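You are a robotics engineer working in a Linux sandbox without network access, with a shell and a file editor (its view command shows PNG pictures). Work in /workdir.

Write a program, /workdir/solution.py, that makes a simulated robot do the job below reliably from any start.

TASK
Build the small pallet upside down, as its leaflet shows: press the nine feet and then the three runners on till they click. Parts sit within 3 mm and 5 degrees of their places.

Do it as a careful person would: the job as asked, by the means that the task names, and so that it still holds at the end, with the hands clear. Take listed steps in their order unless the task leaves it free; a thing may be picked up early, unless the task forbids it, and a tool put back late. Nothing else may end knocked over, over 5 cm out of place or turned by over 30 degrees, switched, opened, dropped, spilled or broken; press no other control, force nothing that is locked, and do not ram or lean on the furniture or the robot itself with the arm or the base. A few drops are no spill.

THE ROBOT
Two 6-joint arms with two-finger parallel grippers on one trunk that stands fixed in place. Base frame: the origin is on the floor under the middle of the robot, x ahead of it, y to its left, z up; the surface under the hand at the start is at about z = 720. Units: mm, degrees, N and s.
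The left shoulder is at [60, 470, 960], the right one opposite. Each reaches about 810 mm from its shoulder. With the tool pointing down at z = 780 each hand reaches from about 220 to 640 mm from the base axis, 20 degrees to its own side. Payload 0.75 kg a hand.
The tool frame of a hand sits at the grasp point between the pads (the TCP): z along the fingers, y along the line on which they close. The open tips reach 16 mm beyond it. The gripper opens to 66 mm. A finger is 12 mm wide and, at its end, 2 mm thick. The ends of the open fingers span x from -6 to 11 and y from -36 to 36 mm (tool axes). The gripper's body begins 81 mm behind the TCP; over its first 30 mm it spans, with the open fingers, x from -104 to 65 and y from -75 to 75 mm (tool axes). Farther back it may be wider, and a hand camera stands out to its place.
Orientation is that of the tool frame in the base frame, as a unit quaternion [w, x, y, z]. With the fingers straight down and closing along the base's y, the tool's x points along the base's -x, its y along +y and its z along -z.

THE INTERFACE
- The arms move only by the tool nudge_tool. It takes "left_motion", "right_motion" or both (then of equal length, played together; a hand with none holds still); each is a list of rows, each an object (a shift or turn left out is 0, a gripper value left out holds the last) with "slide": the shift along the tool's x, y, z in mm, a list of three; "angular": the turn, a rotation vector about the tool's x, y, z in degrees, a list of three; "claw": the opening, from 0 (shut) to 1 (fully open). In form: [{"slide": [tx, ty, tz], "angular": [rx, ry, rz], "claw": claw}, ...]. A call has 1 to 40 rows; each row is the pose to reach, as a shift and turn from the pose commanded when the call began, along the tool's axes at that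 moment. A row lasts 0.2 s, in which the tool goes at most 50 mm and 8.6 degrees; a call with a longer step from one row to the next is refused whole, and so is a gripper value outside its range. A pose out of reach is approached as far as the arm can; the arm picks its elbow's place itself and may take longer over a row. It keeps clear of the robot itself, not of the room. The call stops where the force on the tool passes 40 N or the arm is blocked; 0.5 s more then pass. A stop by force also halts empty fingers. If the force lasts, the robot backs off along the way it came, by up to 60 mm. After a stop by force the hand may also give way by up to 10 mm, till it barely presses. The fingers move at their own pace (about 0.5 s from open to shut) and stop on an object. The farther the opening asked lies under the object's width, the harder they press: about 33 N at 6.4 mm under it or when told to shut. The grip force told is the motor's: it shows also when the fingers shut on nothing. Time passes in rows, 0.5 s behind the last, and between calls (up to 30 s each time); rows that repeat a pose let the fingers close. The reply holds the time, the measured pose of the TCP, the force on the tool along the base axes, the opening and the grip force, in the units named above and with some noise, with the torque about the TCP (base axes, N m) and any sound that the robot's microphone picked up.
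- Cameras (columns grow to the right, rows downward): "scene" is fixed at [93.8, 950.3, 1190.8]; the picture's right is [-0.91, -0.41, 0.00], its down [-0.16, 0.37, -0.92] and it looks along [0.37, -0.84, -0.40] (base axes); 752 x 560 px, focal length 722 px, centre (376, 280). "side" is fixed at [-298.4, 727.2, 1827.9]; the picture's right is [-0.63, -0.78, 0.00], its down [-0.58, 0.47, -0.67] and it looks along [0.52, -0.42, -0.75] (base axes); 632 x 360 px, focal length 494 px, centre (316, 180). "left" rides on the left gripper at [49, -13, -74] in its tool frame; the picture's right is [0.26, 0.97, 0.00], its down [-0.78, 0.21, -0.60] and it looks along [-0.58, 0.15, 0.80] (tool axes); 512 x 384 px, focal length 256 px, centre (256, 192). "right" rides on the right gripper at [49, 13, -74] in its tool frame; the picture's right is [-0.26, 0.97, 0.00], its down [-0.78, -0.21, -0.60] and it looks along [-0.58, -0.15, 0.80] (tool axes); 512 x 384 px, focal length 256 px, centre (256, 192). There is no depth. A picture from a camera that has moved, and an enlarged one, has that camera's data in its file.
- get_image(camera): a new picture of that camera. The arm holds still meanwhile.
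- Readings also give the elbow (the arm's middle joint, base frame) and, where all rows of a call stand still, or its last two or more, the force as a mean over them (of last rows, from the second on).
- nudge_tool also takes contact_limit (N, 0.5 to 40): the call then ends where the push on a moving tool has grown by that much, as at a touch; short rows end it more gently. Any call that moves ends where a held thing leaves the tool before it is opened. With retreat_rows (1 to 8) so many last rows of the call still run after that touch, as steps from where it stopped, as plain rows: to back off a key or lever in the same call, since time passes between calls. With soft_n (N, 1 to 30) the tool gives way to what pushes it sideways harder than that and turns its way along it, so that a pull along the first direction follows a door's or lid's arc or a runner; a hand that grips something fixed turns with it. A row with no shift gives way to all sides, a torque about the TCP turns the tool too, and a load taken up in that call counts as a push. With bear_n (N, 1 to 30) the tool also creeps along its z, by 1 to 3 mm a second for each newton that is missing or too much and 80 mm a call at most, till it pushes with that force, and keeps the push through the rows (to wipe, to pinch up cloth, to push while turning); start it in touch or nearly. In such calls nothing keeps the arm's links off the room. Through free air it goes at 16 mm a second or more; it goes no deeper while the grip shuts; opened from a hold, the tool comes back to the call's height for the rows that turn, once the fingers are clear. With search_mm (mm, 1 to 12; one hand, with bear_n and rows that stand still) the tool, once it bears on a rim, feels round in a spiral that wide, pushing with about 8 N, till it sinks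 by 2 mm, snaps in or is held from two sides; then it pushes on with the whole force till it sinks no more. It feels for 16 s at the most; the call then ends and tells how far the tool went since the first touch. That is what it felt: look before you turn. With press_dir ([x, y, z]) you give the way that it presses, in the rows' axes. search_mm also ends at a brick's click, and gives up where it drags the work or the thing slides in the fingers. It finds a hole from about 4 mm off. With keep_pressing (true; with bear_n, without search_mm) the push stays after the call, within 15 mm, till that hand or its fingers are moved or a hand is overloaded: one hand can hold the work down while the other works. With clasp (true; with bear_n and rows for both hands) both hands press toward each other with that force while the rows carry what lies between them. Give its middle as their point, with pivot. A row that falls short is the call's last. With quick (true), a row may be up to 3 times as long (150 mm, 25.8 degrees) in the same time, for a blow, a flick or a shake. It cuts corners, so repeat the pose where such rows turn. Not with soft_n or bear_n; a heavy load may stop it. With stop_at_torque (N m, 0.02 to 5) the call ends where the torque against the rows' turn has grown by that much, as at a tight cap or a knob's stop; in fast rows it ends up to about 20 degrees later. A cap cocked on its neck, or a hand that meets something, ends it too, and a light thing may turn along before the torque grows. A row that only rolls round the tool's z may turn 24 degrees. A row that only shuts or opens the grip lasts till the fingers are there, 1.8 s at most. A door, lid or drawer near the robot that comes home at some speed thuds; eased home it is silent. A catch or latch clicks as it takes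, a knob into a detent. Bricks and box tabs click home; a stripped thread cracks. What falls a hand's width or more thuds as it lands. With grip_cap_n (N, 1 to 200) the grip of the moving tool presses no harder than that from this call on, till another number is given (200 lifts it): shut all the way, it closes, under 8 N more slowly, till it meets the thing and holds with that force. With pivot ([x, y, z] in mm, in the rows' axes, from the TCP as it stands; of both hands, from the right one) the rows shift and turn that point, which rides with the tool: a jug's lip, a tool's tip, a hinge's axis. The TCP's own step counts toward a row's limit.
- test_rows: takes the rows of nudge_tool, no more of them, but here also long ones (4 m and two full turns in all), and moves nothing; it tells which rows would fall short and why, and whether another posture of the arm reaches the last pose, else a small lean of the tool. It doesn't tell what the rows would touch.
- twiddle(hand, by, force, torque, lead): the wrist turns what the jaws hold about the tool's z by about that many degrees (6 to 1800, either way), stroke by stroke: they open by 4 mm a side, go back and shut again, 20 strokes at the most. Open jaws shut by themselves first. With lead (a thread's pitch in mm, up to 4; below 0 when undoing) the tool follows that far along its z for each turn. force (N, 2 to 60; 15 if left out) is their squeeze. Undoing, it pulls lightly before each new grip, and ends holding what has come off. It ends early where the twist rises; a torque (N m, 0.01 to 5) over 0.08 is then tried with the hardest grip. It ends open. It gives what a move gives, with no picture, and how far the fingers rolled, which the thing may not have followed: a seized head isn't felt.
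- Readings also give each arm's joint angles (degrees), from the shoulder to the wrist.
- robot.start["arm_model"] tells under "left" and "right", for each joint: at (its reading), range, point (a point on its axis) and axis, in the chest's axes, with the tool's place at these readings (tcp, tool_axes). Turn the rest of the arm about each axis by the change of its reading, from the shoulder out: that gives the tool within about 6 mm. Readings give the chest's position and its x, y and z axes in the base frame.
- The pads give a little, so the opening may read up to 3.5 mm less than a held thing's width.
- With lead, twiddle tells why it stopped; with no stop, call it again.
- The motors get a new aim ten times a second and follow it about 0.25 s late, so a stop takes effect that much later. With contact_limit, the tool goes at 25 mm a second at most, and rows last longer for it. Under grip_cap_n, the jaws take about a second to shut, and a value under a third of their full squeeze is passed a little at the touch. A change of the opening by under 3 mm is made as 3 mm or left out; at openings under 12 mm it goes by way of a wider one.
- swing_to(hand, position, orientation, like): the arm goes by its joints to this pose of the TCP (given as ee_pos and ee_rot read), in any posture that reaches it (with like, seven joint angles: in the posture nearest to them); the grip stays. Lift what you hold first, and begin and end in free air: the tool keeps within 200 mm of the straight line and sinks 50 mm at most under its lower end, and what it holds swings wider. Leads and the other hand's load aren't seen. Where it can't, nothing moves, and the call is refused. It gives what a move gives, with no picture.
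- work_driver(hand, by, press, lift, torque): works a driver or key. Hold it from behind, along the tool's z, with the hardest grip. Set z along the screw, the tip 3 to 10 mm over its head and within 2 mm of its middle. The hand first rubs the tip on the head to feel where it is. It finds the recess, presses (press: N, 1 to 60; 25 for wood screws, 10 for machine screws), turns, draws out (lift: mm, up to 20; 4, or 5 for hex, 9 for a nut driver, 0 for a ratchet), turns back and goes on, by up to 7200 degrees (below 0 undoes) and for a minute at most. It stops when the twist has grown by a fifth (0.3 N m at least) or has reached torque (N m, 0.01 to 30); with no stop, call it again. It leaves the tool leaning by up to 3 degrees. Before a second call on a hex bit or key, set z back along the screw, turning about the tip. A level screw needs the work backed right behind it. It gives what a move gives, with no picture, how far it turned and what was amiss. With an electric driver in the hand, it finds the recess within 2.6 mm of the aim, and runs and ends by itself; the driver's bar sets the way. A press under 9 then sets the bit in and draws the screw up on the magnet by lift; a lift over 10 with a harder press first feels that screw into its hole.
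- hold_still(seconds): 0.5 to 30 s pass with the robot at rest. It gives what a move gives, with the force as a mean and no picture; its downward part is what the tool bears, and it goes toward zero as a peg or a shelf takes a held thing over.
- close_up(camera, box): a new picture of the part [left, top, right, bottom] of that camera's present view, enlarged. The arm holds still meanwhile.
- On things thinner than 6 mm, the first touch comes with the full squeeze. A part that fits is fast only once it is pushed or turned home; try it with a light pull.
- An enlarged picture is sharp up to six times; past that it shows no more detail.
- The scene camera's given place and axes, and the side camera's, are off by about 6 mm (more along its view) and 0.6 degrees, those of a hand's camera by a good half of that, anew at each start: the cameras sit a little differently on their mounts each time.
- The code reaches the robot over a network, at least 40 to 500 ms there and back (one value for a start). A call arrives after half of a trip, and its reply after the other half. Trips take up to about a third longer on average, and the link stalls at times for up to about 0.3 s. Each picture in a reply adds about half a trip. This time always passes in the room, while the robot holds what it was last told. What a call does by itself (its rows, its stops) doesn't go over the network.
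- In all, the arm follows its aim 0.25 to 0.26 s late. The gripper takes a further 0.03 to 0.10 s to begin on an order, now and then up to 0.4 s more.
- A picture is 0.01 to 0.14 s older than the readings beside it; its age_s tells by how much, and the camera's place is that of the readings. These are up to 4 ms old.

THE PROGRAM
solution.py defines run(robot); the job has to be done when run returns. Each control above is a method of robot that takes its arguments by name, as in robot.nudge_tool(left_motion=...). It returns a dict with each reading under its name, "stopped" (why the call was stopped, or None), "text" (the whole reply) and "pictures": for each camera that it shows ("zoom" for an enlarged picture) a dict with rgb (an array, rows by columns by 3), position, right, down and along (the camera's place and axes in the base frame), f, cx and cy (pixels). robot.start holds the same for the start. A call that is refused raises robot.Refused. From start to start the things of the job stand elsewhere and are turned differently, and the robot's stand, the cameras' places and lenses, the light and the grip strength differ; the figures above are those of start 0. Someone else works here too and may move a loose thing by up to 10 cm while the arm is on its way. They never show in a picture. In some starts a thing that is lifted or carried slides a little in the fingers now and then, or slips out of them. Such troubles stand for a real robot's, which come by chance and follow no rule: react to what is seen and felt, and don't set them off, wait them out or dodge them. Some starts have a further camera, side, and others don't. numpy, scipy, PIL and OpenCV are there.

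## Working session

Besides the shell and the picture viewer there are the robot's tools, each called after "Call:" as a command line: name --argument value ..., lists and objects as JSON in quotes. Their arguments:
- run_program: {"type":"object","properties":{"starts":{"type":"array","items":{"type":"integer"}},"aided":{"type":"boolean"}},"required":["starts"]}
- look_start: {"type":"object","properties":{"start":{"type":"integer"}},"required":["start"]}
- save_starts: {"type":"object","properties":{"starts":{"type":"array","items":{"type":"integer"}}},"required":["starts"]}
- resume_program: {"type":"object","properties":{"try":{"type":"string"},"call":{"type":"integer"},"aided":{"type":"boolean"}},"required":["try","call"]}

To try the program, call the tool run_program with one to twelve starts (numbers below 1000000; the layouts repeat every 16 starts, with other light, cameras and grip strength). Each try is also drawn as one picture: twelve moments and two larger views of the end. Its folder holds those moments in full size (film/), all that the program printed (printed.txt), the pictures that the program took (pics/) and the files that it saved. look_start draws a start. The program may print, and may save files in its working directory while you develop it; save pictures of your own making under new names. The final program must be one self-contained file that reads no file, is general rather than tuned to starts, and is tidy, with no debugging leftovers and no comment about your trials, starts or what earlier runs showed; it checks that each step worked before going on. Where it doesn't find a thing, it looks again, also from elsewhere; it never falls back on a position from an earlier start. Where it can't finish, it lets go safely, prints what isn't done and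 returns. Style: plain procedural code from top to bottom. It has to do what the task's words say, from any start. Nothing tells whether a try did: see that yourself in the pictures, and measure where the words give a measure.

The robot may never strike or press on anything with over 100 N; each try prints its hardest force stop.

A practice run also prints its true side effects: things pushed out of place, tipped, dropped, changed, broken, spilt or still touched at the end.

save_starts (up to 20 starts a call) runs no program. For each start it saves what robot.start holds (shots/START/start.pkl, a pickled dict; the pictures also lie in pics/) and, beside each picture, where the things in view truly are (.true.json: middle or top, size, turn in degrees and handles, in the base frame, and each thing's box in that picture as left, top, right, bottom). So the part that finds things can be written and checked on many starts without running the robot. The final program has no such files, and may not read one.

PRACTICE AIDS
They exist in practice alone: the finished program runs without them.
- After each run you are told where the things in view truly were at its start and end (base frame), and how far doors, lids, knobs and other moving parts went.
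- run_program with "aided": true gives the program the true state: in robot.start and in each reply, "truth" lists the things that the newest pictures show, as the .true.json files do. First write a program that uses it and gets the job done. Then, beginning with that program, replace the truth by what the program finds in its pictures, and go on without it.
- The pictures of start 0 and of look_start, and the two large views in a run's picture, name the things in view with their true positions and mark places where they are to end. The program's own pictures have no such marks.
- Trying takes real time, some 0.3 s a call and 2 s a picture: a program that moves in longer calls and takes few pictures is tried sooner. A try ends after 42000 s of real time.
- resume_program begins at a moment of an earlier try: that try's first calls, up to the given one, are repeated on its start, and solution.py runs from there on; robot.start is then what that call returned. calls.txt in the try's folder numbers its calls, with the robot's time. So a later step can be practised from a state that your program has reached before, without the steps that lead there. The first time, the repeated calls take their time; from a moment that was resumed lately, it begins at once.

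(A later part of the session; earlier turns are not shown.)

```bash
cd /workdir && cat src/core.py
```

```text
import cv2
import numpy as np
from scipy.optimize import least_squares
from scipy.spatial.transform import Rotation

SIDE = {"left": 1, "right": -1}
UP = np.array([0.0, 0.0, 1.0])
TABLE_Z = 720.0
TRAY_Z = 724.0
CARRY_Z = 885.0

UPPER_ARM = np.array([59.55, 0.0, 300.0])
FOREARM = 300.0
HAND_LENGTH = 199.7
JOINT_LOW = np.array([-175.0, -104.0, 2.0, -175.0, -105.0, -175.0])
JOINT_HIGH = np.array([175.0, 70.0, 178.0, 175.0, 126.0, 175.0])
JOINT_STIFFNESS = np.array([100.0, 265.0, 260.0, 100.0, 300.0, 100.0])

DECK_Z = 746.0
RIB_Z = 742.0
ROW_X = 118.4
COLUMN_Y = 168.0
RING_RADIUS = 25.6
RIBS_X = (-79.2, -39.1, 39.1, 79.2)
RIBS_Y = (-126.0, -84.0, -42.0, 42.0, 84.0, 126.0)
FOOT_SEAT_Z = 766.0
RUNNER_SEAT_Z = 812.0
SOCKETS = [(x, y) for x in (ROW_X, 0.0, -ROW_X) for y in (-COLUMN_Y, 0.0, COLUMN_Y)]

# Calibration of an arm: joint offsets (6), camera shift (3) and turn (3), base shift (3) and lean (2), elbow sag.
CALIBRATION_SPREAD = np.array([1.5, 1.0, 1.0, 3, 3, 3, 3, 3, 3, 0.4, 0.4, 0.4, 4, 4, 12, 0.4, 0.4, 0.4])

# Costs of a planned move.
FEASIBLE = 150.0
IMPOSSIBLE = 1e4

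world = {}
arms = {}


class Trouble(Exception):
    """The job can't go on."""


class Mishap(Exception):
    """A step went wrong and can be tried again after a new look."""


# ---------------------------------------------------------------- geometry

def turn(vector):
    """Rotation matrix of a rotation vector in degrees."""
    return cv2.Rodrigues(np.radians(np.asarray(vector, float)))[0]


def turn_of(matrix):
    return np.degrees(Rotation.from_matrix(matrix).as_rotvec())


def about_y(degrees):
    c, s = np.cos(np.radians(degrees)), np.sin(np.radians(degrees))
    return np.array([[c, 0, s], [0, 1, 0], [-s, 0, c]])


def about_z(degrees):
    c, s = np.cos(np.radians(degrees)), np.sin(np.radians(degrees))
    return np.array([[c, -s, 0], [s, c, 0], [0, 0, 1]])


def unit(vector):
    return vector / np.maximum(np.linalg.norm(vector, axis=-1, keepdims=True), 1e-9)


def wrap(degrees, period=360.0):
    return (degrees + period / 2) % period - period / 2


def heading(vector):
    return np.degrees(np.arctan2(vector[1], vector[0]))


def pointing(yaw, tilt):
    """Tool axes with the fingers down, leaning by tilt toward the compass direction yaw."""
    return about_z(yaw) @ about_y(180.0 - tilt)


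# ---------------------------------------------------------------- kinematics

def shoulder(hand):
    return np.array([60.0, 470.0 * SIDE[hand], 960.0])


def chain(hand, q):
    """Nominal tool place, tool axes and Jacobian (mm and degrees per degree) at joint angles q."""
    sign = -SIDE[hand]
    base = shoulder(hand)
    upper = about_z(sign * q[0]) @ about_y(q[1])
    elbow = base + upper @ UPPER_ARM
    fore = upper @ about_y(q[2])
    wrist = elbow + FOREARM * fore[:, 2]
    pitched = fore @ about_z(sign * q[3]) @ about_y(q[4])
    axes = pitched @ about_z(sign * q[5])
    place = wrist + HAND_LENGTH * axes[:, 2]
    spin = np.array([sign * UP, upper[:, 1], upper[:, 1], sign * fore[:, 2], pitched[:, 1], sign * axes[:, 2]])
    lever = place - np.array([base, base, elbow, wrist, wrist, wrist])
    return place, axes, np.vstack([np.radians(np.cross(spin, lever)).T, spin.T])


def true_tool(hand, q, calibration=None):
    """Where the tool truly is when the joints read q."""
    c = arms[hand]["calibration"] if calibration is None else calibration
    angles = q + c[:6]
    angles[2] += c[17] * np.sin(np.radians(q[1] + q[2]))
    place, axes, jacobian = chain(hand, angles)
    lean = turn([c[15], c[16], 0.0])
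    return shoulder(hand) + c[12:15] + lean @ (place - shoulder(hand)), lean @ axes, jacobian


def true_camera(hand, q, calibration=None):
    c = arms[hand]["calibration"] if calibration is None else calibration
    place, axes, _ = true_tool(hand, q, c)
    return place + axes @ (arms[hand]["camera_place"] + c[6:9]), axes @ turn(c[9:12]) @ arms[hand]["camera_axes"]


def solve_joints(hand, q, place, axes):
    """Joint readings near q at which the tool truly has a pose."""
    weight = np.array([1, 1, 1, 3.0, 3.0, 3.0])
    q = np.array(q, float)
    for _ in range(40):
        p, a, jacobian = true_tool(hand, q)
        miss = np.r_[place - p, turn_of(axes @ a.T)] * weight
        jacobian = jacobian * weight[:, None]
        step = np.linalg.solve(jacobian.T @ jacobian + 0.02 * np.eye(6), jacobian.T @ miss)
        q += step * min(1.0, 15.0 / max(np.abs(step).max(), 1e-9))
        q[2] = max(q[2], 14.0)
        if np.abs(miss).max() < 0.03 or np.abs(step).max() < 0.003:
            break
    return q


def joints_for(hand, place, axes):
    """Joint readings, with the wrist bent downward, that put the tool close to a pose."""
    c, sign = arms[hand]["calibration"], -SIDE[hand]
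    lean = turn([c[15], c[16], 0.0])
    axes = lean.T @ axes
    wrist = lean.T @ (place - true_shoulder(hand)) - HAND_LENGTH * axes[:, 2]
    upper, crook = np.linalg.norm(UPPER_ARM), np.arctan2(UPPER_ARM[0], UPPER_ARM[2])
    bend = np.arccos(np.clip((wrist @ wrist - upper ** 2 - FOREARM ** 2) / (2 * upper * FOREARM), -1, 0.99))
    rise = np.arctan2(np.hypot(*wrist[:2]), wrist[2]) - np.arctan2(FOREARM * np.sin(bend), upper + FOREARM * np.cos(bend))
    local = (about_z(heading(wrist)) @ about_y(np.degrees(rise + bend))).T @ axes
    return np.array([sign * heading(wrist), np.degrees(rise - crook), np.degrees(bend + crook),
                     sign * heading(local[:, 2]), np.degrees(np.arccos(np.clip(local[2, 2], -1, 1))),
                     sign * heading(local[2] * [-1, 1, 1])]) - c[:6]


def true_shoulder(hand):
    return shoulder(hand) + arms[hand]["calibration"][12:15]


def bearing(hand, place):
    """The compass direction in which a place lies from a hand's shoulder."""
    return heading(place - true_shoulder(hand))


def reach_of(hand, place, axes):
    return np.linalg.norm(place - HAND_LENGTH * axes[:, 2] - true_shoulder(hand))


def within_reach(hand, place, axes, limit=580.0):
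    """The place, drawn toward the shoulder if the wrist could not get there."""
    toward = unit((true_shoulder(hand) - place + HAND_LENGTH * axes[:, 2]) * [1, 1, 0])
    return place + toward * max(0.0, reach_of(hand, place, axes) - limit)


def joints_of(hand, reply):
    """Joint readings, refined by the finer reading of the tool's pose."""
    q = np.delete(np.array(reply[hand + "_joint angles"], float), 2)
    w, x, y, z = reply[hand + "_ee_rot"]
    place, axes, jacobian = chain(hand, q)
    miss = np.r_[reply[hand + "_ee_pos"] - place, turn_of(Rotation.from_quat([x, y, z, w]).as_matrix() @ axes.T)]
    weight = np.array([1 / 0.1] * 3 + [1 / 0.06] * 3)
    jacobian = jacobian * weight[:, None]
    return q + np.linalg.solve(jacobian.T @ jacobian + np.eye(6) / 0.04 ** 2, jacobian.T @ (miss * weight))


def note(reply):
    for hand, arm in arms.items():
        if hand + "_joint angles" in reply:
            arm["q"] = joints_of(hand, reply)
            arm["width"] = reply[hand + "_grip_width"]
    world["snaps"] += sum("snap" in line or "click" in line for line in reply["text"].splitlines() if "heard" in line)
    return reply


def tool(hand):
    return true_tool(hand, arms[hand]["q"])[:2]


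def camera_axes_of(picture):
    u, _, vt = np.linalg.svd(np.array([picture["right"], picture["down"], picture["along"]], float).T)
    return u @ vt


def set_up(robot):
    world.clear()
    arms.clear()
    world.update(deck=np.array([450.0, 50.0, 0.0]), loose=[], fitted=[], bench=[], snaps=0, surveys=0)
    for hand in SIDE:
        q = joints_of(hand, robot.start)
        place, axes, _ = chain(hand, q)
        picture = robot.start["pictures"][hand]
        arms[hand] = {"q": q, "aim": (place, axes), "width": robot.start[hand + "_grip_width"], "load": None,
                      "calibration": np.zeros(len(CALIBRATION_SPREAD)),
                      "lead": np.zeros(6), "bias": np.array([0.0, -0.6, 0.1, 0.0, -0.3, 0.0]),
                      "camera_place": axes.T @ (np.array(picture["position"]) - place),
                      "camera_axes": axes.T @ camera_axes_of(picture)}


# ---------------------------------------------------------------- pictures

def view_of(picture, place, axes):
    rgb = picture["rgb"].astype(np.float32)
    return {"rgb": rgb, "place": place, "axes": axes, "f": picture["f"],
            "centre": np.array([picture["cx"] - 0.5, picture["cy"] - 0.5])}


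def project(view, points):
    """Pixels and depths of points."""
    local = (np.asarray(points, float) - view["place"]) @ view["axes"]
    depth = local[..., 2]
    pixels = view["f"] * local[..., :2] / np.maximum(depth, 1.0)[..., None] + view["centre"]
    return np.where(depth[..., None] > 1.0, pixels, -1e4), depth


def sample(image, pixels):
    pixels = np.clip(pixels, -1e4, 1e4).astype(np.float32)
    return cv2.remap(image, pixels[..., 0], pixels[..., 1], cv2.INTER_LINEAR)


def plane_grid(centre, half_x, half_y, z, step):
    x, y = np.meshgrid(np.arange(-half_x, half_x + step / 2, step), np.arange(-half_y, half_y + step / 2, step),
                       indexing="ij")
    return np.stack([x + centre[0], y + centre[1], np.full_like(x, z)], -1)


def blue_layers(view):
    """Brightness of a view and its mask of deck-blue pixels."""
    if "blue" not in view:
        rgb = cv2.GaussianBlur(view["rgb"], (0, 0), 0.6)
        view["blue"] = (rgb[..., 2] - 1.15 * np.maximum(rgb[..., 0], rgb[..., 1]) > 6).astype(np.float32)
        view["deck_light"] = 0.5 * (rgb[..., 1] + rgb[..., 2])
    return view["deck_light"], view["blue"]


# ---------------------------------------------------------------- the deck

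def on_deck(deck, x, y, z):
    """World place of a point given in the deck's axes; deck is (x, y, yaw)."""
    return about_z(deck[2]) @ np.array([x, y, z], float) + [deck[0], deck[1], 0.0]


def in_deck(points):
    return (points - np.r_[world["deck"][:2], 0.0]) @ about_z(world["deck"][2])


def floor_under(points):
    """The height of what a loose part rests on there."""
    local = np.abs(in_deck(points))
    return np.where((local[..., 0] < 152) & (local[..., 1] < 202), RIB_Z, TABLE_Z + 2)


def deck_marks():
    """Points and normals on the rings' outer edges and along the ribs' middles, and which of them are ribs."""
    rows = []
    for x, y in SOCKETS:
        for a in np.radians(np.arange(0, 360, 10)):
            rows.append([x + RING_RADIUS * np.cos(a), y + RING_RADIUS * np.sin(a), DECK_Z, np.cos(a), np.sin(a), 0, 0])
    for x in RIBS_X:
        rows += [[x, y, RIB_Z, 1, 0, 0, 1] for y in np.arange(-189, 190, 6.0) if np.abs(y - np.array(RIBS_Y)).min() > 5]
    for y in RIBS_Y:
        rows += [[x, y, RIB_Z, 0, 1, 0, 1] for x in np.arange(-138, 139, 6.0) if np.abs(x - np.array(RIBS_X)).min() > 5]
    rows = np.array(rows, float)
    return rows[:, :3], rows[:, 3:6], rows[:, 6] > 0


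DECK_MARKS = deck_marks()


def peaks(response, offsets):
    """Place and height of the highest peak in each row; the height is 0 where a row has none."""
    inner = response[:, 1:-1]
    crest = np.where((inner >= response[:, :-2]) & (inner >= response[:, 2:]), inner, 0.0)
    best = crest.argmax(1) + 1
    k = np.arange(len(response))
    a, b, c = response[k, best - 1], response[k, best], response[k, best + 1]
    shift = np.clip(0.5 * (a - c) / np.minimum(a - 2 * b + c, -1e-6), -1, 1)
    return offsets[best] + shift * (offsets[1] - offsets[0]), crest.max(1)


def fit_camera_to_deck(view, deck, reaches, spread):
    """Moves a view's camera until the deck's ribs and rings match; spread is its doubt in mm and degrees."""
    light, blue = blue_layers(view)
    blue = cv2.erode(blue, np.ones((3, 3), np.uint8))
    points, normals, is_rib = DECK_MARKS
    points = points @ about_z(deck[2]).T + [deck[0], deck[1], 0.0]
    normals = normals @ about_z(deck[2]).T
    moved = dict(view)
    prior = np.diag(np.repeat([spread[0], spread[1]], 3) ** -2.0)
    for reach in reaches:
        pixels, depth = project(moved, points)
        along = unit(project(moved, points + np.cross(UP, normals))[0] - pixels)
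        across = np.stack([along[:, 1], -along[:, 0]], 1)
        scale = (across * (project(moved, points + normals)[0] - pixels)).sum(1)
        across *= np.sign(scale)[:, None]
        scale = np.maximum(np.abs(scale), 1e-3)
        offsets = np.linspace(-reach, reach, 25)
        line = pixels[:, None] + across[:, None] * (offsets * scale[:, None])[..., None]
        side = across[:, None] * np.where(is_rib, np.maximum(2.4 * scale, 1.6), np.maximum(0.5 * scale, 1.0))[:, None, None]
        before, middle, after = sample(light, line - side), sample(light, line), sample(light, line + side)
        offset, height = peaks(np.where(is_rib[:, None], middle - 0.5 * (before + after), before - after), offsets)
        seen = (depth > 20) & (scale > 0.2) & (sample(blue, line).min(1) > 0.5)
        found = seen & (height > 4)
        target = pixels + across * (offset * scale)[:, None]
        for _ in range(3):
            local = (points - moved["place"]) @ moved["axes"]
            z = np.maximum(local[:, 2:], 1.0)
            miss = ((target - project(moved, points)[0]) * across).sum(1)
            pull = moved["f"] / z * np.c_[across, -(across * local[:, :2]).sum(1, keepdims=True) / z] @ moved["axes"].T
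            jacobian = -np.c_[pull, np.radians(np.cross(points - moved["place"], pull))]
            weight = found / (1 + (miss / (0.2 * reach * scale + 0.1)) ** 2) / (0.6 ** 2 + (0.5 * scale) ** 2)
            weight *= np.where(is_rib, 1.0, 0.5)
            information = jacobian.T @ (jacobian * weight[:, None])
            so_far = np.r_[moved["place"] - view["place"], turn_of(moved["axes"] @ view["axes"].T)]
            step = np.linalg.solve(information + prior, jacobian.T @ (weight * miss) - prior @ so_far)
            moved["place"] = moved["place"] + step[:3]
            moved["axes"] = turn(step[3:]) @ moved["axes"]
    good = found & (np.abs(miss) < 0.5 + 0.6 * scale)
    moved.update(information=information, matches=int(good.sum()), share=good.sum() / max(seen.sum(), 1),
                 ring_matches=int((good & ~is_rib).sum()))
    return moved


def deck_pattern(step):
    grid = plane_grid((0, 0), 165, 215, 0, step / 3)
    x, y = grid[..., 0], grid[..., 1]
    inside = (np.abs(x) < 150) & (np.abs(y) < 200)
    top = np.zeros_like(inside)
    for sx, sy in SOCKETS:
        top |= np.abs(np.hypot(x - sx, y - sy) - 21) < 4.5
    for rib in RIBS_X:
        top |= inside & (np.abs(x - rib) < 1.5)
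    for rib in RIBS_Y:
        top |= inside & (np.abs(y - rib) < 1.5)
    top = cv2.GaussianBlur(top.astype(np.float32), (0, 0), 3.0)[::3, ::3]
    return (top - cv2.GaussianBlur(top, (0, 0), 8 / step)) * inside[::3, ::3], inside[::3, ::3].astype(np.float32)


def search_deck(view, around, span, yaws, scales):
    """Likely poses (x, y, yaw, scale) of the deck in a view, the best first."""
    step = 3.0
    light, blue = blue_layers(view)
    pattern, inside = deck_pattern(step)
    outline = np.where(inside > 0, 1.0, -3.0).astype(np.float32)
    grid = plane_grid((0, 0), 165 + span, 215 + span, 0, step)
    found = []
    for yaw in yaws:
        for scale in scales:
            pixels = project(view, scale * grid @ about_z(yaw).T + [around[0], around[1], RIB_Z + 1])[0]
            mask, flat = sample(blue, pixels), np.log(sample(light, pixels) + 15)
            mean = cv2.GaussianBlur(flat * mask, (0, 0), 8 / step) / (cv2.GaussianBlur(mask, (0, 0), 8 / step) + 1e-3)
            score = cv2.matchTemplate((flat - mean) * mask, pattern, cv2.TM_CCORR)
            score += 0.02 * cv2.matchTemplate(mask, outline, cv2.TM_CCORR)
            _, value, _, (j, i) = cv2.minMaxLoc(score)
            middle = scale * about_z(yaw) @ [i * step - span, j * step - span, 0]
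            found.append((value, (around[0] + middle[0], around[1] + middle[1], yaw, scale)))
    return [pose for _, pose in sorted(found, reverse=True)]


def is_good_fit(fit):
    return fit["matches"] >= 120 and fit["share"] > 0.6 and (fit["ring_matches"] >= 20 or len(world["fitted"]) > 2)


def locate_from_deck(view, span, yaw_span):
    """The pose of a poorly known camera in the deck's own frame, or None."""
    fits, deck = [], world["deck"]
    yaws = deck[2] + np.arange(-yaw_span, yaw_span + 1, 2)
    for x, y, yaw, scale in search_deck(view, deck, span, yaws, (0.94, 1.0, 1.06))[:3]:
        back = about_z(-yaw)
        guess = dict(view, axes=back @ view["axes"], place=back @ (view["place"] - [x, y, RIB_Z]) / scale + RIB_Z * UP)
        fit = fit_camera_to_deck(guess, np.zeros(3), (9, 9, 6, 6, 4, 2.5, 2), (30, 8))
        fits.append(fit)
        if is_good_fit(fit) and fit["share"] > 0.75:
            break
    best = max(fits, key=lambda fit: fit["matches"])
    return best if is_good_fit(best) else None


# ---------------------------------------------------------------- motion

def send(robot, hand, poses, claw=None):
    """Plays commanded poses (in the readings' frame) as rows, splitting steps that are too long."""
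    arm, path = arms[hand], []
    place, axes = arm["aim"]
    for p, a in poses:
        swing = turn_of(a @ axes.T)
        pieces = int(max(np.linalg.norm(p - place) / 48, np.linalg.norm(swing) / 8.3)) + 1
        path += [(place + (p - place) * i / pieces, turn(swing * i / pieces) @ axes) for i in range(1, pieces + 1)]
        place, axes = p, a
    for first in range(0, len(path), 40):
        place, axes = arm["aim"]
        rows = [{"slide": (axes.T @ (p - place)).tolist(), "angular": turn_of(axes.T @ a).tolist()}
                for p, a in path[first:first + 40]]
        if claw is not None:
            for row in rows:
                row["claw"] = float(claw)
        reply = note(robot.nudge_tool(**{hand + "_motion": rows}))
        arm["aim"] = path[first:first + 40][-1]
        if reply["stopped"]:
            arm["aim"] = chain(hand, arm["q"])[:2]
            break
    if arm["load"] and (arm["width"] < 20 or "left the tool" in reply["text"]):
        arm["load"] = None
        raise Mishap("a part slipped from the " + hand + " hand")
    return reply


def friction_band(hand, q):
    """How far each joint's command has to lead it, in degrees."""
    radius = np.linalg.norm((chain(hand, q)[0] - shoulder(hand))[:2])
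    return np.array([0.18, 0.45 + 0.0012 * radius, 0.35, 0.25, 0.3, 0.25])


def follow(robot, hand, waypoints, claw=None, pace=30.0, learn=True):
    """Leads the joints through waypoints, with the commands ahead of them by the joints' friction."""
    arm = arms[hand]
    waypoints = np.array([arm["q"]] + list(waypoints))
    poses = [chain(hand, q)[:2] for q in waypoints]
    lengths = [max(np.linalg.norm(b[0] - a[0]) / pace, np.linalg.norm(turn_of(b[1] @ a[1].T)) / 5.0, 1e-6)
               for a, b in zip(poses, poses[1:])]
    marks = np.r_[0, np.cumsum(lengths)]
    count = int(np.ceil(marks[-1])) + 1
    stations = marks[-1] * (0.5 - 0.5 * np.cos(np.pi * np.arange(1, count + 1) / count))
    last, aims = waypoints[0], []
    for s in stations:
        q = np.array([np.interp(s, marks, joint) for joint in waypoints.T])
        arm["lead"] = np.clip(arm["lead"] + (q - last) / 0.2, -1, 1)
        aims.append(chain(hand, q + arm["bias"] + arm["lead"] * friction_band(hand, q))[:2])
        last = q
    if send(robot, hand, aims, claw)["stopped"]:
        raise Mishap("the " + hand + " arm was stopped on its way")
    if learn:
        jacobian = chain(hand, last)[2] * np.array([1, 1, 1, 3.0, 3.0, 3.0])[:, None]
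        felt = jacobian.T @ jacobian
        miss = np.linalg.solve(felt + 0.3 * np.eye(6), felt @ (last - arm["q"]))
        arm["bias"] = np.clip(arm["bias"] + 0.6 * np.clip(miss, -1.5, 1.5), -4, 4)


def joint_path(hand, q, targets):
    """Joint waypoints from q on that take the true tool along straight lines through the target poses."""
    place, axes, _ = true_tool(hand, q)
    waypoints = []
    for goal_place, goal_axes in targets:
        swing = turn_of(goal_axes @ axes.T)
        pieces = int(max(np.linalg.norm(goal_place - place) / 25, np.linalg.norm(swing) / 15)) + 1
        for i in range(1, pieces + 1):
            q = solve_joints(hand, q, place + (goal_place - place) * i / pieces, turn(swing * i / pieces) @ axes)
            waypoints.append(q)
        place, axes = goal_place, goal_axes
    return waypoints


def move(robot, hand, place, axes, pace=30.0, learn=True):
    follow(robot, hand, joint_path(hand, arms[hand]["q"], [(place, axes)]), None, pace, learn)


def settle(robot, hand, place, axes, tolerance):
    """Moves slowly to a nearby pose, and once or twice more if the arm comes to rest beside it."""
    for _ in range(3):
        move(robot, hand, place, axes, 15.0)
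        if np.linalg.norm((tool(hand)[0] - place) * [1, 1, 0.6]) < tolerance:
            break


def overhead(hand, place, axes):
    return within_reach(hand, np.r_[place[:2], max(place[2], CARRY_Z)], axes, 588.0)


def travel(robot, hand, place, axes, claw=None):
    """Goes up, straight across with the wrist's joints turning evenly, and down to a pose."""
    here, attitude = tool(hand)
    here, there = overhead(hand, here, attitude), overhead(hand, place, axes)
    waypoints = joint_path(hand, arms[hand]["q"], [(here, attitude)])
    first, last = waypoints[-1], solve_joints(hand, joints_for(hand, there, axes), there, axes)
    pieces = int(max(np.linalg.norm(there - here) / 30, np.abs(last - first).max() / 6)) + 1
    for share in np.arange(1, pieces + 1) / pieces:
        q = first + share * (last - first)
        for _ in range(4):
            p, _, jacobian = true_tool(hand, q)
            jacobian = jacobian[:3, :3]
            q[:3] += np.linalg.solve(jacobian.T @ jacobian + 0.5 * np.eye(3), jacobian.T @ (here + share * (there - here) - p))
        waypoints.append(q)
    follow(robot, hand, waypoints + joint_path(hand, last, [(place, axes)]), claw)


def set_claw(robot, hand, claw):
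    send(robot, hand, [arms[hand]["aim"]] * 3, claw)


def look(robot, hand):
    """A view from a hand's camera at rest, with its calibrated pose."""
    arm = arms[hand]
    weight = np.array([1 / 0.1] * 3 + [1 / 0.02] * 3)
    for _ in range(3):
        picture = robot.get_image(camera=hand)["pictures"][hand]
        axes = camera_axes_of(picture) @ arm["camera_axes"].T
        place = np.array(picture["position"]) - axes @ arm["camera_place"]
        p, a, jacobian = chain(hand, arm["q"])
        jacobian = jacobian * weight[:, None]
        miss = np.r_[place - p, turn_of(axes @ a.T)] * weight
        arm["q"] = arm["q"] + np.linalg.solve(jacobian.T @ jacobian + np.eye(6) / 0.5 ** 2, jacobian.T @ miss)
        if np.abs(miss).max() < 15:
            break
    view = view_of(picture, *true_camera(hand, arm["q"]))
    view.update(q=arm["q"].copy(), tool=tool(hand), width=arm["width"])
    return layers(view)


def park(robot, hand):
    rest = np.array([300.0, 400.0 * SIDE[hand], 990.0])
    if np.linalg.norm(tool(hand)[0] - rest) > 50:
        travel(robot, hand, rest, pointing(-15.0 * SIDE[hand], 0))


# ---------------------------------------------------------------- calibration

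def fit_calibration(hand, fits, deck_is_known):
    """Fits an arm's calibration, and the deck's pose if unknown, to camera poses; gives each pose's miss in mm."""
    roots = [np.linalg.cholesky(np.linalg.inv(np.linalg.inv(fit["information"] + 1e-4 * np.eye(6))
                                              + np.diag([0.25] * 3 + [0.05] * 3) ** 2)).T for fit in fits]
    spread = np.r_[CALIBRATION_SPREAD, 200.0, 200.0, 20.0]
    if deck_is_known:
        spread[[0, 12, 13, 18, 19, 20]] = 3.0, 30.0, 30.0, 0.01, 0.01, 0.001

    def misses(c):
        deck = world["deck"] + c[18:]
        back = about_z(-deck[2])
        poses = [true_camera(hand, fit["q"], c) for fit in fits]
        return np.array([np.r_[fit["place"] - back @ (p - [deck[0], deck[1], 0.0]), turn_of(fit["axes"] @ a.T @ back.T)]
                         for fit, (p, a) in zip(fits, poses)])

    def residuals(c):
        return np.r_[np.concatenate([root @ miss for root, miss in zip(roots, misses(c))]), c / spread]

    c = least_squares(residuals, np.r_[arms[hand]["calibration"], 0.0, 0.0, 0.0], x_scale=spread).x
    lengths = np.linalg.norm(misses(c) * [1, 1, 1, 4, 4, 4], axis=1)
    arms[hand]["calibration"] = c[:18]
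    world["deck"] = world["deck"] + c[18:]
    return lengths


# Per pose: place from the deck's middle (y toward the hand's side), height, yaw off the arm's line, tilt, roll.
CALIBRATION_POSES = [(-150, 130, 940, 0, -12, 0), (-60, 230, 860, -20, 5, -45), (-40, 90, 840, 15, 25, 0),
                     (-170, 30, 850, 25, 10, 55), (-130, 60, 900, -30, 20, 15), (-40, 20, 900, 0, 15, -75),
                     (-190, 230, 850, -10, 0, 0), (30, 200, 880, -10, 15, -70), (-110, 110, 830, 10, -10, 20)]


def calibrate(robot, hand, deck_is_known):
    """Finds an arm's reading errors, and the deck, from several views of the deck."""
    side = SIDE[hand]
    for _ in range(3):
        fits = []
        arms[hand]["calibration"] = np.zeros(len(CALIBRATION_SPREAD))
        for dx, dy, z, yaw, tilt, roll in CALIBRATION_POSES:
            place = np.array([world["deck"][0] + dx, world["deck"][1] + side * dy, z if fits else 950.0])
            axes = pointing(bearing(hand, place) + side * yaw, tilt) @ about_z(-side * roll)
            move(robot, hand, within_reach(hand, place, axes), axes)
            view = look(robot, hand)
            fit = locate_from_deck(view, 50, 6) if fits else locate_from_deck(view, 170, 16)
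            if fit is None:
                continue
            fits.append(fit)
            misses = fit_calibration(hand, fits, deck_is_known)
            if misses.max() > 6:
                break
        if len(fits) >= 7 and misses.max() < 3:
            return
    raise Trouble("the " + hand + " hand's camera doesn't find the deck")
```

```bash
cd /workdir && cat src/see.py
```

```text
# ---------------------------------------------------------------- shapes in pictures

def circle(radius, z, count=28):
    angles = np.linspace(0, 2 * np.pi, count, endpoint=False)
    return np.stack([radius * np.cos(angles), radius * np.sin(angles), np.full(count, z)], 1)


def stadium(radius, z):
    ends = circle(radius, z, 40)
    sides = [[x, y, z] for x in np.arange(-110.0, 111.0, 10.0) for y in (-radius, radius)]
    return np.vstack([ends + np.outer(np.sign(ends[:, 0] + 1e-6), [120.0, 0, 0]), sides])


# A shape is a list of convex pieces. A foot's origin is its middle, a runner's the middle of its top.
FOOT = [np.vstack([circle(12.5, -32), circle(15, -29.5), circle(15, -20)]),
        np.vstack([circle(24.5, -20), circle(24.5, -17.5), circle(22, -10.5)]),
        np.vstack([circle(22, -10.5), circle(21, 18), circle(21, 32)])]
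FOOT_SCORE = 0.55
SURE_SCORE = 0.62
RUNNER_SCORE = 0.5
FOOT_TOP = [circle(21, 32)]
FOOT_HOLE = [circle(15.3, 29.8)]
RUNNER = [np.vstack([stadium(24, 0), stadium(24, -14)])]


def finger_points(width):
    """Corners of the two fingers in the tool's axes."""
    corners = np.array([[x * half, y, z] for x in (-1, 1) for half, y, z in
                        ((6.5, 0, 16), (6.5, 3, 16), (26, 1, -50), (26, 30, -50), (26, 1, -62), (26, 34, -62))])
    return [(corners + [0, width / 2, 0]) * [1, side, 1] for side in (-1, 1)]


def layers(view):
    """A view's darkness and yellowness, and the mask of what the fingers don't hide."""
    if "dark" not in view:
        rgb = cv2.GaussianBlur(view["rgb"], (0, 0), 0.7)
        bluish = np.maximum(cv2.GaussianBlur(rgb[..., 2] - 1.15 * rgb[..., 0], (0, 0), 0.8) - 3, 0)
        view["dark"] = -np.log(rgb.mean(2) + 2 * bluish + 8)
        view["yellow"] = 4 * np.maximum(rgb[..., :2].min(2) - rgb[..., 2], 0) / (rgb.sum(2) + 200)
        free = np.zeros(rgb.shape[:2], np.uint8)
        free[3:-3, 3:-3] = 1
        place, axes = view["tool"]
        for finger in finger_points(view["width"]):
            pixels = project(view, finger @ axes.T + place)[0]
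            hull = cv2.convexHull(np.round(pixels).astype(np.int32))
            cv2.fillConvexPoly(free, hull, 0)
            cv2.polylines(free, [hull], True, 0, int(view["f"] / 25))
        view["free"] = free.astype(np.float32)
    return view


def outline(view, shape, place, axes, spacing=3.0):
    """Points about every few mm along a shape's outline in a view, and their outward normals in the picture."""
    rims = []
    for piece in shape:
        points = piece @ axes.T + place
        pixels, depth = project(view, points)
        if depth.min() < 12:
            points, pixels = points[depth >= 12], pixels[depth >= 12]
        if len(points) < 8:
            return np.zeros((0, 3)), np.zeros((0, 2))
        order = cv2.convexHull(pixels.astype(np.float32), returnPoints=False)[:, 0]
        order = np.r_[order, order[0]]
        sides = unit(np.diff(pixels[order], axis=0))
        rims.append((points[order], pixels[order], np.stack([sides[:, 1], -sides[:, 0]], 1)))
    all_points, all_normals = [], []
    for k, (points, _, normals) in enumerate(rims):
        rays = unit(points[1:] + points[:-1] - 2 * view["place"])
        marks = np.r_[0, np.cumsum(np.linalg.norm(np.cross(np.diff(points, axis=0), rays), axis=1))]
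        stations = np.arange(spacing / 2, marks[-1], spacing)
        side = np.searchsorted(marks, stations) - 1
        points = np.stack([np.interp(stations, marks, coordinate) for coordinate in points.T], 1)
        pixels, depth = project(view, points)
        outer = np.ones(len(points), bool)
        for _, corners, outward in rims[:k] + rims[k + 1:]:
            outer &= (pixels @ outward.T - (corners[:-1] * outward).sum(1)).max(1) > -0.1 * view["f"] / depth
        all_points.append(points[outer])
        all_normals.append(normals[side][outer])
    return np.vstack(all_points), np.vstack(all_normals)


def edge_marks(view, shape, place, axes):
    """A shape's edges in a view, with signs: 1 where the layer is higher inside, -1 where lower, 0 where either."""
    points, normals = outline(view, shape, place, axes)
    marks = [(points, normals, np.ones(len(points)))]
    if shape is FOOT and unit(view["place"] - place - 32 * axes[:, 2]) @ axes[:, 2] > 0.2:
        lit = axes[2, 2] > 0.7
        marks[0][2][lit & ((points - place) @ axes[:, 2] > 31)] = 0
        for ring, sign in ((FOOT_HOLE, 1), (FOOT_TOP, -1))[:1 + int(lit)]:
            points, normals = outline(view, ring, place, axes)
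            outward = unit((points - place) @ axes[:, :2]) @ axes[:, :2].T
            shown = sign * (outward * unit(view["place"] - points)).sum(1) < -0.05
            marks.append((points[shown], normals[shown], np.full(shown.sum(), sign)))
    return [np.concatenate(column) for column in zip(*marks)]


def edge_steps(image, pixels, step, signs):
    rise = sample(image, pixels - step) - sample(image, pixels + step)
    return np.where(signs == 0, np.abs(rise) - 0.05, signs * rise)


def layer_of(view, shape):
    return view["dark" if shape is FOOT else "yellow"]


def edge_scores(views, shape, place, axes, shifts, gap):
    """How well a shape's edges show in the views for each shift, from -1 to 1."""
    total, count = np.zeros(len(shifts)), np.zeros(len(shifts))
    for view in views:
        points, normals, signs = edge_marks(view, shape, place, axes)
        if len(points):
            pixels, depth = project(view, points + shifts[:, None])
            step = normals * np.maximum(gap * view["f"] / np.maximum(depth, 20), 1.2)[..., None]
            seen = sample(view["free"], pixels) > 0.99
            total += (seen * np.tanh(edge_steps(layer_of(view, shape), pixels, step, signs) / 0.15)).sum(1)
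            count += seen.sum(1)
    return total / (count + 15)


def fit_shape(views, shape, place, axes, frame, spread, reaches):
    """The pose near the given one at which a shape's edges match the views; spread is its doubt along frame's axes."""
    frame = np.kron(np.eye(2), frame)
    prior = frame @ np.diag(np.array(spread, float) ** -2) @ frame.T
    first_place, first_axes = place, axes
    for reach in reaches:
        pulls, bodies, misses, heights = [], [], [], []
        for view in views:
            points, normals, signs = edge_marks(view, shape, place, axes)
            if not len(points):
                continue
            pixels, depth = project(view, points)
            scale = (view["f"] / depth)[:, None]
            offsets = np.linspace(-reach, reach, 21)
            line = pixels[:, None] + normals[:, None] * (offsets * scale)[..., None]
            step = (normals * np.maximum(0.5 * scale, 1.0))[:, None]
            offset, height = peaks(edge_steps(layer_of(view, shape), line, step, signs[:, None]), offsets)
            found = (sample(view["free"], line).min(1) > 0.99) & (height > 0.04)
            local = (points - view["place"]) @ view["axes"]
            pull = np.c_[normals, -(normals * local[:, :2]).sum(1) / depth] @ view["axes"].T
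            pulls.append(pull[found])
            bodies.append(points[found] - place)
            misses.append(offset[found])
            heights.append(height[found])
        if not pulls:
            break
        jacobian = np.c_[np.vstack(pulls), np.radians(np.cross(np.vstack(bodies), np.vstack(pulls)))]
        miss, strength = np.concatenate(misses), np.minimum(np.concatenate(heights) / 0.2, 1.0)
        so_far = np.r_[place - first_place, turn_of(axes @ first_axes.T)]
        step = np.zeros(6)
        for _ in range(5):
            weight = strength / (1 + ((miss - jacobian @ step) / (0.25 * reach + 0.1)) ** 2)
            step = np.linalg.solve(jacobian.T @ (jacobian * weight[:, None]) + prior,
                                   jacobian.T @ (weight * miss) - prior @ so_far)
        place, axes = place + step[:3], turn(step[3:]) @ axes
    score = edge_scores(views, shape, place, axes, np.zeros((1, 3)), 1.0)
    return {"shape": shape, "place": place, "axes": axes, "score": score[0]}


def shifts_within(span, step):
    shifts = plane_grid((0, 0), span, span, 0.0, step).reshape(-1, 3)
    return shifts[np.linalg.norm(shifts, axis=1) <= span + 0.1]


# ---------------------------------------------------------------- finding feet

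def is_standing(foot):
    return foot["axes"][2, 2] > 0.95


def refit_foot(views, foot, reaches=(3, 2, 1.5)):
    if is_standing(foot):
        return fit_shape(views, FOOT, foot["place"], np.eye(3), np.eye(3), (10, 10, 2, 0.01, 0.01, 0.01), reaches)
    frame = about_z(heading(foot["axes"][:, 2]))
    return fit_shape(views, FOOT, foot["place"], foot["axes"], frame, (10, 10, 2, 0.01, 3, 10), reaches)


def is_grey(views, place):
    """Whether the views show something dark and without colour at a place."""
    shares = []
    for view in views:
        pixels = project(view, place + shifts_within(10, 5)[None])[0]
        free = sample(view["free"], pixels) > 0.99
        rgb = sample(view["rgb"], pixels)[free]
        if len(rgb):
            shares.append(np.mean(np.ptp(rgb, axis=1) < 12 + 0.35 * rgb.max(1)))
    return bool(shares) and np.median(shares) > 0.7


def match_foot(views, place, attitudes, span, taken=()):
    """The best match of a foot in one of these attitudes within span of a place, and off the taken places."""
    shifts, tries = shifts_within(span, 3.0), []
    for other in taken:
        shifts = shifts[np.linalg.norm((place + shifts - other)[:, :2], axis=1) > 38]
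    if not len(shifts):
        return {"shape": FOOT, "place": place, "axes": attitudes[0], "score": 0.0}
    for axes in attitudes:
        scores = edge_scores(views, FOOT, place, axes, shifts, 2.2)
        tries.append((scores.max(), len(tries), {"place": place + shifts[scores.argmax()], "axes": axes}))
    fits = [refit_foot(views, foot, (4, 3, 2, 1.5)) for _, _, foot in sorted(tries, reverse=True)[:4]]
    best = max(fits, key=lambda fit: fit["score"])
    return best if is_grey(views, best["place"]) else dict(best, score=0.0)


def dark_spots(views, centre, half_x, half_y):
    """Places where the views agree on something dark and foot-sized, the plainest first."""
    step = 4.0
    grid = plane_grid(centre, half_x, half_y, 755.0, step)
    total, count = np.zeros(grid.shape[:2], np.float32), np.zeros(grid.shape[:2], np.float32)
    for view in views:
        pixels = project(view, grid)[0]
        free, dark = sample(view["free"], pixels), sample(view["dark"], pixels)
        near, wide = [cv2.GaussianBlur(np.dstack([free * dark, free]), (0, 0), blur / step) for blur in (10, 32)]
        steep = unit(view["place"] - grid)[..., 2].astype(np.float32)
        weight = np.maximum(near[..., 1] - 0.6, 0) * steep ** 4
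        total += weight * np.minimum(near[..., 0] / (near[..., 1] + 1e-4) - wide[..., 0] / (wide[..., 1] + 1e-4), 0.5)
        count += weight
    strength = cv2.GaussianBlur(total / (count + 0.02), (0, 0), 1.0)
    i, j = np.nonzero((strength >= cv2.dilate(strength, np.ones((7, 7), np.uint8))) & (strength > 0.08))
    return grid[i, j][np.argsort(-strength[i, j])][:40]


def find_feet(views, centre, half_x, half_y):
    """All feet that the views show in an area."""
    spots, feet = dark_spots(views, centre, half_x, half_y), []
    lying = [about_z(yaw) @ about_y(93) for yaw in range(0, 360, 15)]
    for attitudes, least in (([np.eye(3)], SURE_SCORE), (lying, FOOT_SCORE), ([np.eye(3)], FOOT_SCORE)):
        found = []
        for spot in spots:
            near = [view for view in views if sample(view["free"], project(view, spot + shifts_within(30, 15)[None])[0]).mean() > 0.3]
            height = 34 if attitudes is not lying and floor_under(spot) < RIB_Z else 23
            if near:
                found.append(match_foot(near, np.r_[spot[:2], floor_under(spot) + height], attitudes, 30,
                                        [foot["place"] for foot in feet]))
        for foot in sorted(found, key=lambda foot: -foot["score"]):
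            if foot["score"] > least and all(np.linalg.norm((foot["place"] - other["place"])[:2]) > 38 for other in feet):
                feet.append(foot)
    return feet


# ---------------------------------------------------------------- finding runners

def refit_runner(views, runner, reaches=(6, 4, 3, 2, 1.5)):
    frame = about_z(heading(runner["axes"][:, 0]))
    return fit_shape(views, RUNNER, runner["place"], runner["axes"], frame, (15, 15, 0.3, 0.1, 0.05, 5), reaches)


def find_runners(views, centre, half_x, half_y):
    """All runners that the views show in an area."""
    step, found = 4.0, []
    cells = plane_grid((0, 0), 160, 160, 0.0, step)
    for height in (749.0, 770.0, 815.0):
        grid = plane_grid(centre, half_x, half_y, height, step)
        total, count = np.zeros(grid.shape[:2], np.float32), np.zeros(grid.shape[:2], np.float32)
        for view in views:
            pixels = project(view, grid)[0]
            weight = sample(view["free"], pixels) * unit(view["place"] - grid)[..., 2].astype(np.float32) ** 4
            total += weight * np.clip(sample(view["yellow"], pixels) / 0.4, 0, 1)
            count += weight
        yaws, maps = np.arange(-90, 90, 4), []
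        for yaw in yaws:
            local = np.abs(cells @ about_z(yaw))
            beyond = np.hypot(np.maximum(local[..., 0] - 120, 0), local[..., 1]) - 24
            inside, border = beyond < 0, (beyond > 4) & (beyond < 16)
            maps.append(cv2.filter2D(total / (count + 0.01), -1, (inside / inside.sum() - border / border.sum()).astype(np.float32),
                                     borderType=cv2.BORDER_CONSTANT))
        best = np.max(maps, 0)
        for i, j in zip(*np.nonzero((best >= cv2.dilate(best, np.ones((11, 11), np.uint8))) & (best > 0.35))):
            axes = about_z(yaws[np.argmax([scores[i, j] for scores in maps])])
            runner = fit_shape(views, RUNNER, grid[i, j], axes, axes, (30, 15, 15, 0.1, 3, 6), (12, 10, 8, 6, 4, 3, 2, 1.5))
            if runner["place"][2] < 760 and floor_under(runner["place"]) < RIB_Z:
                runner = refit_runner(views, {"place": np.r_[runner["place"][:2], TRAY_Z + 26],
                                              "axes": about_z(heading(runner["axes"][:, 0]))})
            found.append(runner)
    runners = []
    for runner in sorted(found, key=lambda runner: -runner["score"]):
        if runner["score"] > RUNNER_SCORE and all(abs((runner["place"] - other["place"]) @ other["axes"][:, 1]) > 35
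                                                  for other in runners):
            runners.append(runner)
    return runners


# ---------------------------------------------------------------- looking while holding a part

def fit_load(view, load):
    """The pose in the tool's axes of a held part, which may have slid or turned between the pads."""
    grasp, frame = view["tool"]
    shape, fits = load["shape"], []
    if shape is FOOT:
        shifts, angles, spread = shifts_within(12, 1.5)[:, [0, 2, 1]], range(-24, 25, 4), (8, 2, 8, 2, 10, 2)
    else:
        shifts, angles, spread = np.outer(np.arange(-4, 15), load["axes"][:, 2] * -1), range(-12, 13, 3), (1, 1.5, 1, 1, 8, 2)
    for angle in angles:
        place, axes = grasp + frame @ about_y(angle) @ load["place"], frame @ about_y(angle) @ load["axes"]
        scores = edge_scores([view], shape, place, axes, shifts @ frame.T, 1.0)
        fit = fit_shape([view], shape, place + frame @ shifts[scores.argmax()], axes, frame, spread, (2.5, 2, 1.5, 1, 1))
        fits.append(dict(fit, place=frame.T @ (fit["place"] - grasp), axes=frame.T @ fit["axes"]))
    return max(fits, key=lambda fit: fit["score"] - 0.005 * np.linalg.norm(
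        np.r_[fit["place"] - load["place"], turn_of(fit["axes"] @ load["axes"].T)]))


def follow_deck(view, x, y):
    """Renews the deck's pose from a view, truest around its point (x, y); tells whether the deck was in its place."""
    deck = world["deck"]
    fit = fit_camera_to_deck(view, deck, (9, 6, 4, 2.5, 2), (6, 0.7))
    if fit["matches"] < 30 or fit["share"] < 0.55:
        return fit["share"] >= 0.55
    swing = view["axes"] @ fit["axes"].T
    seen = view["place"] + swing @ (on_deck(deck, x, y, DECK_Z) - fit["place"])
    yaw = deck[2] + turn_of(swing)[2]
    world["deck"] = np.r_[(seen - about_z(yaw) @ [x, y, 0.0])[:2], yaw]
    return True
```

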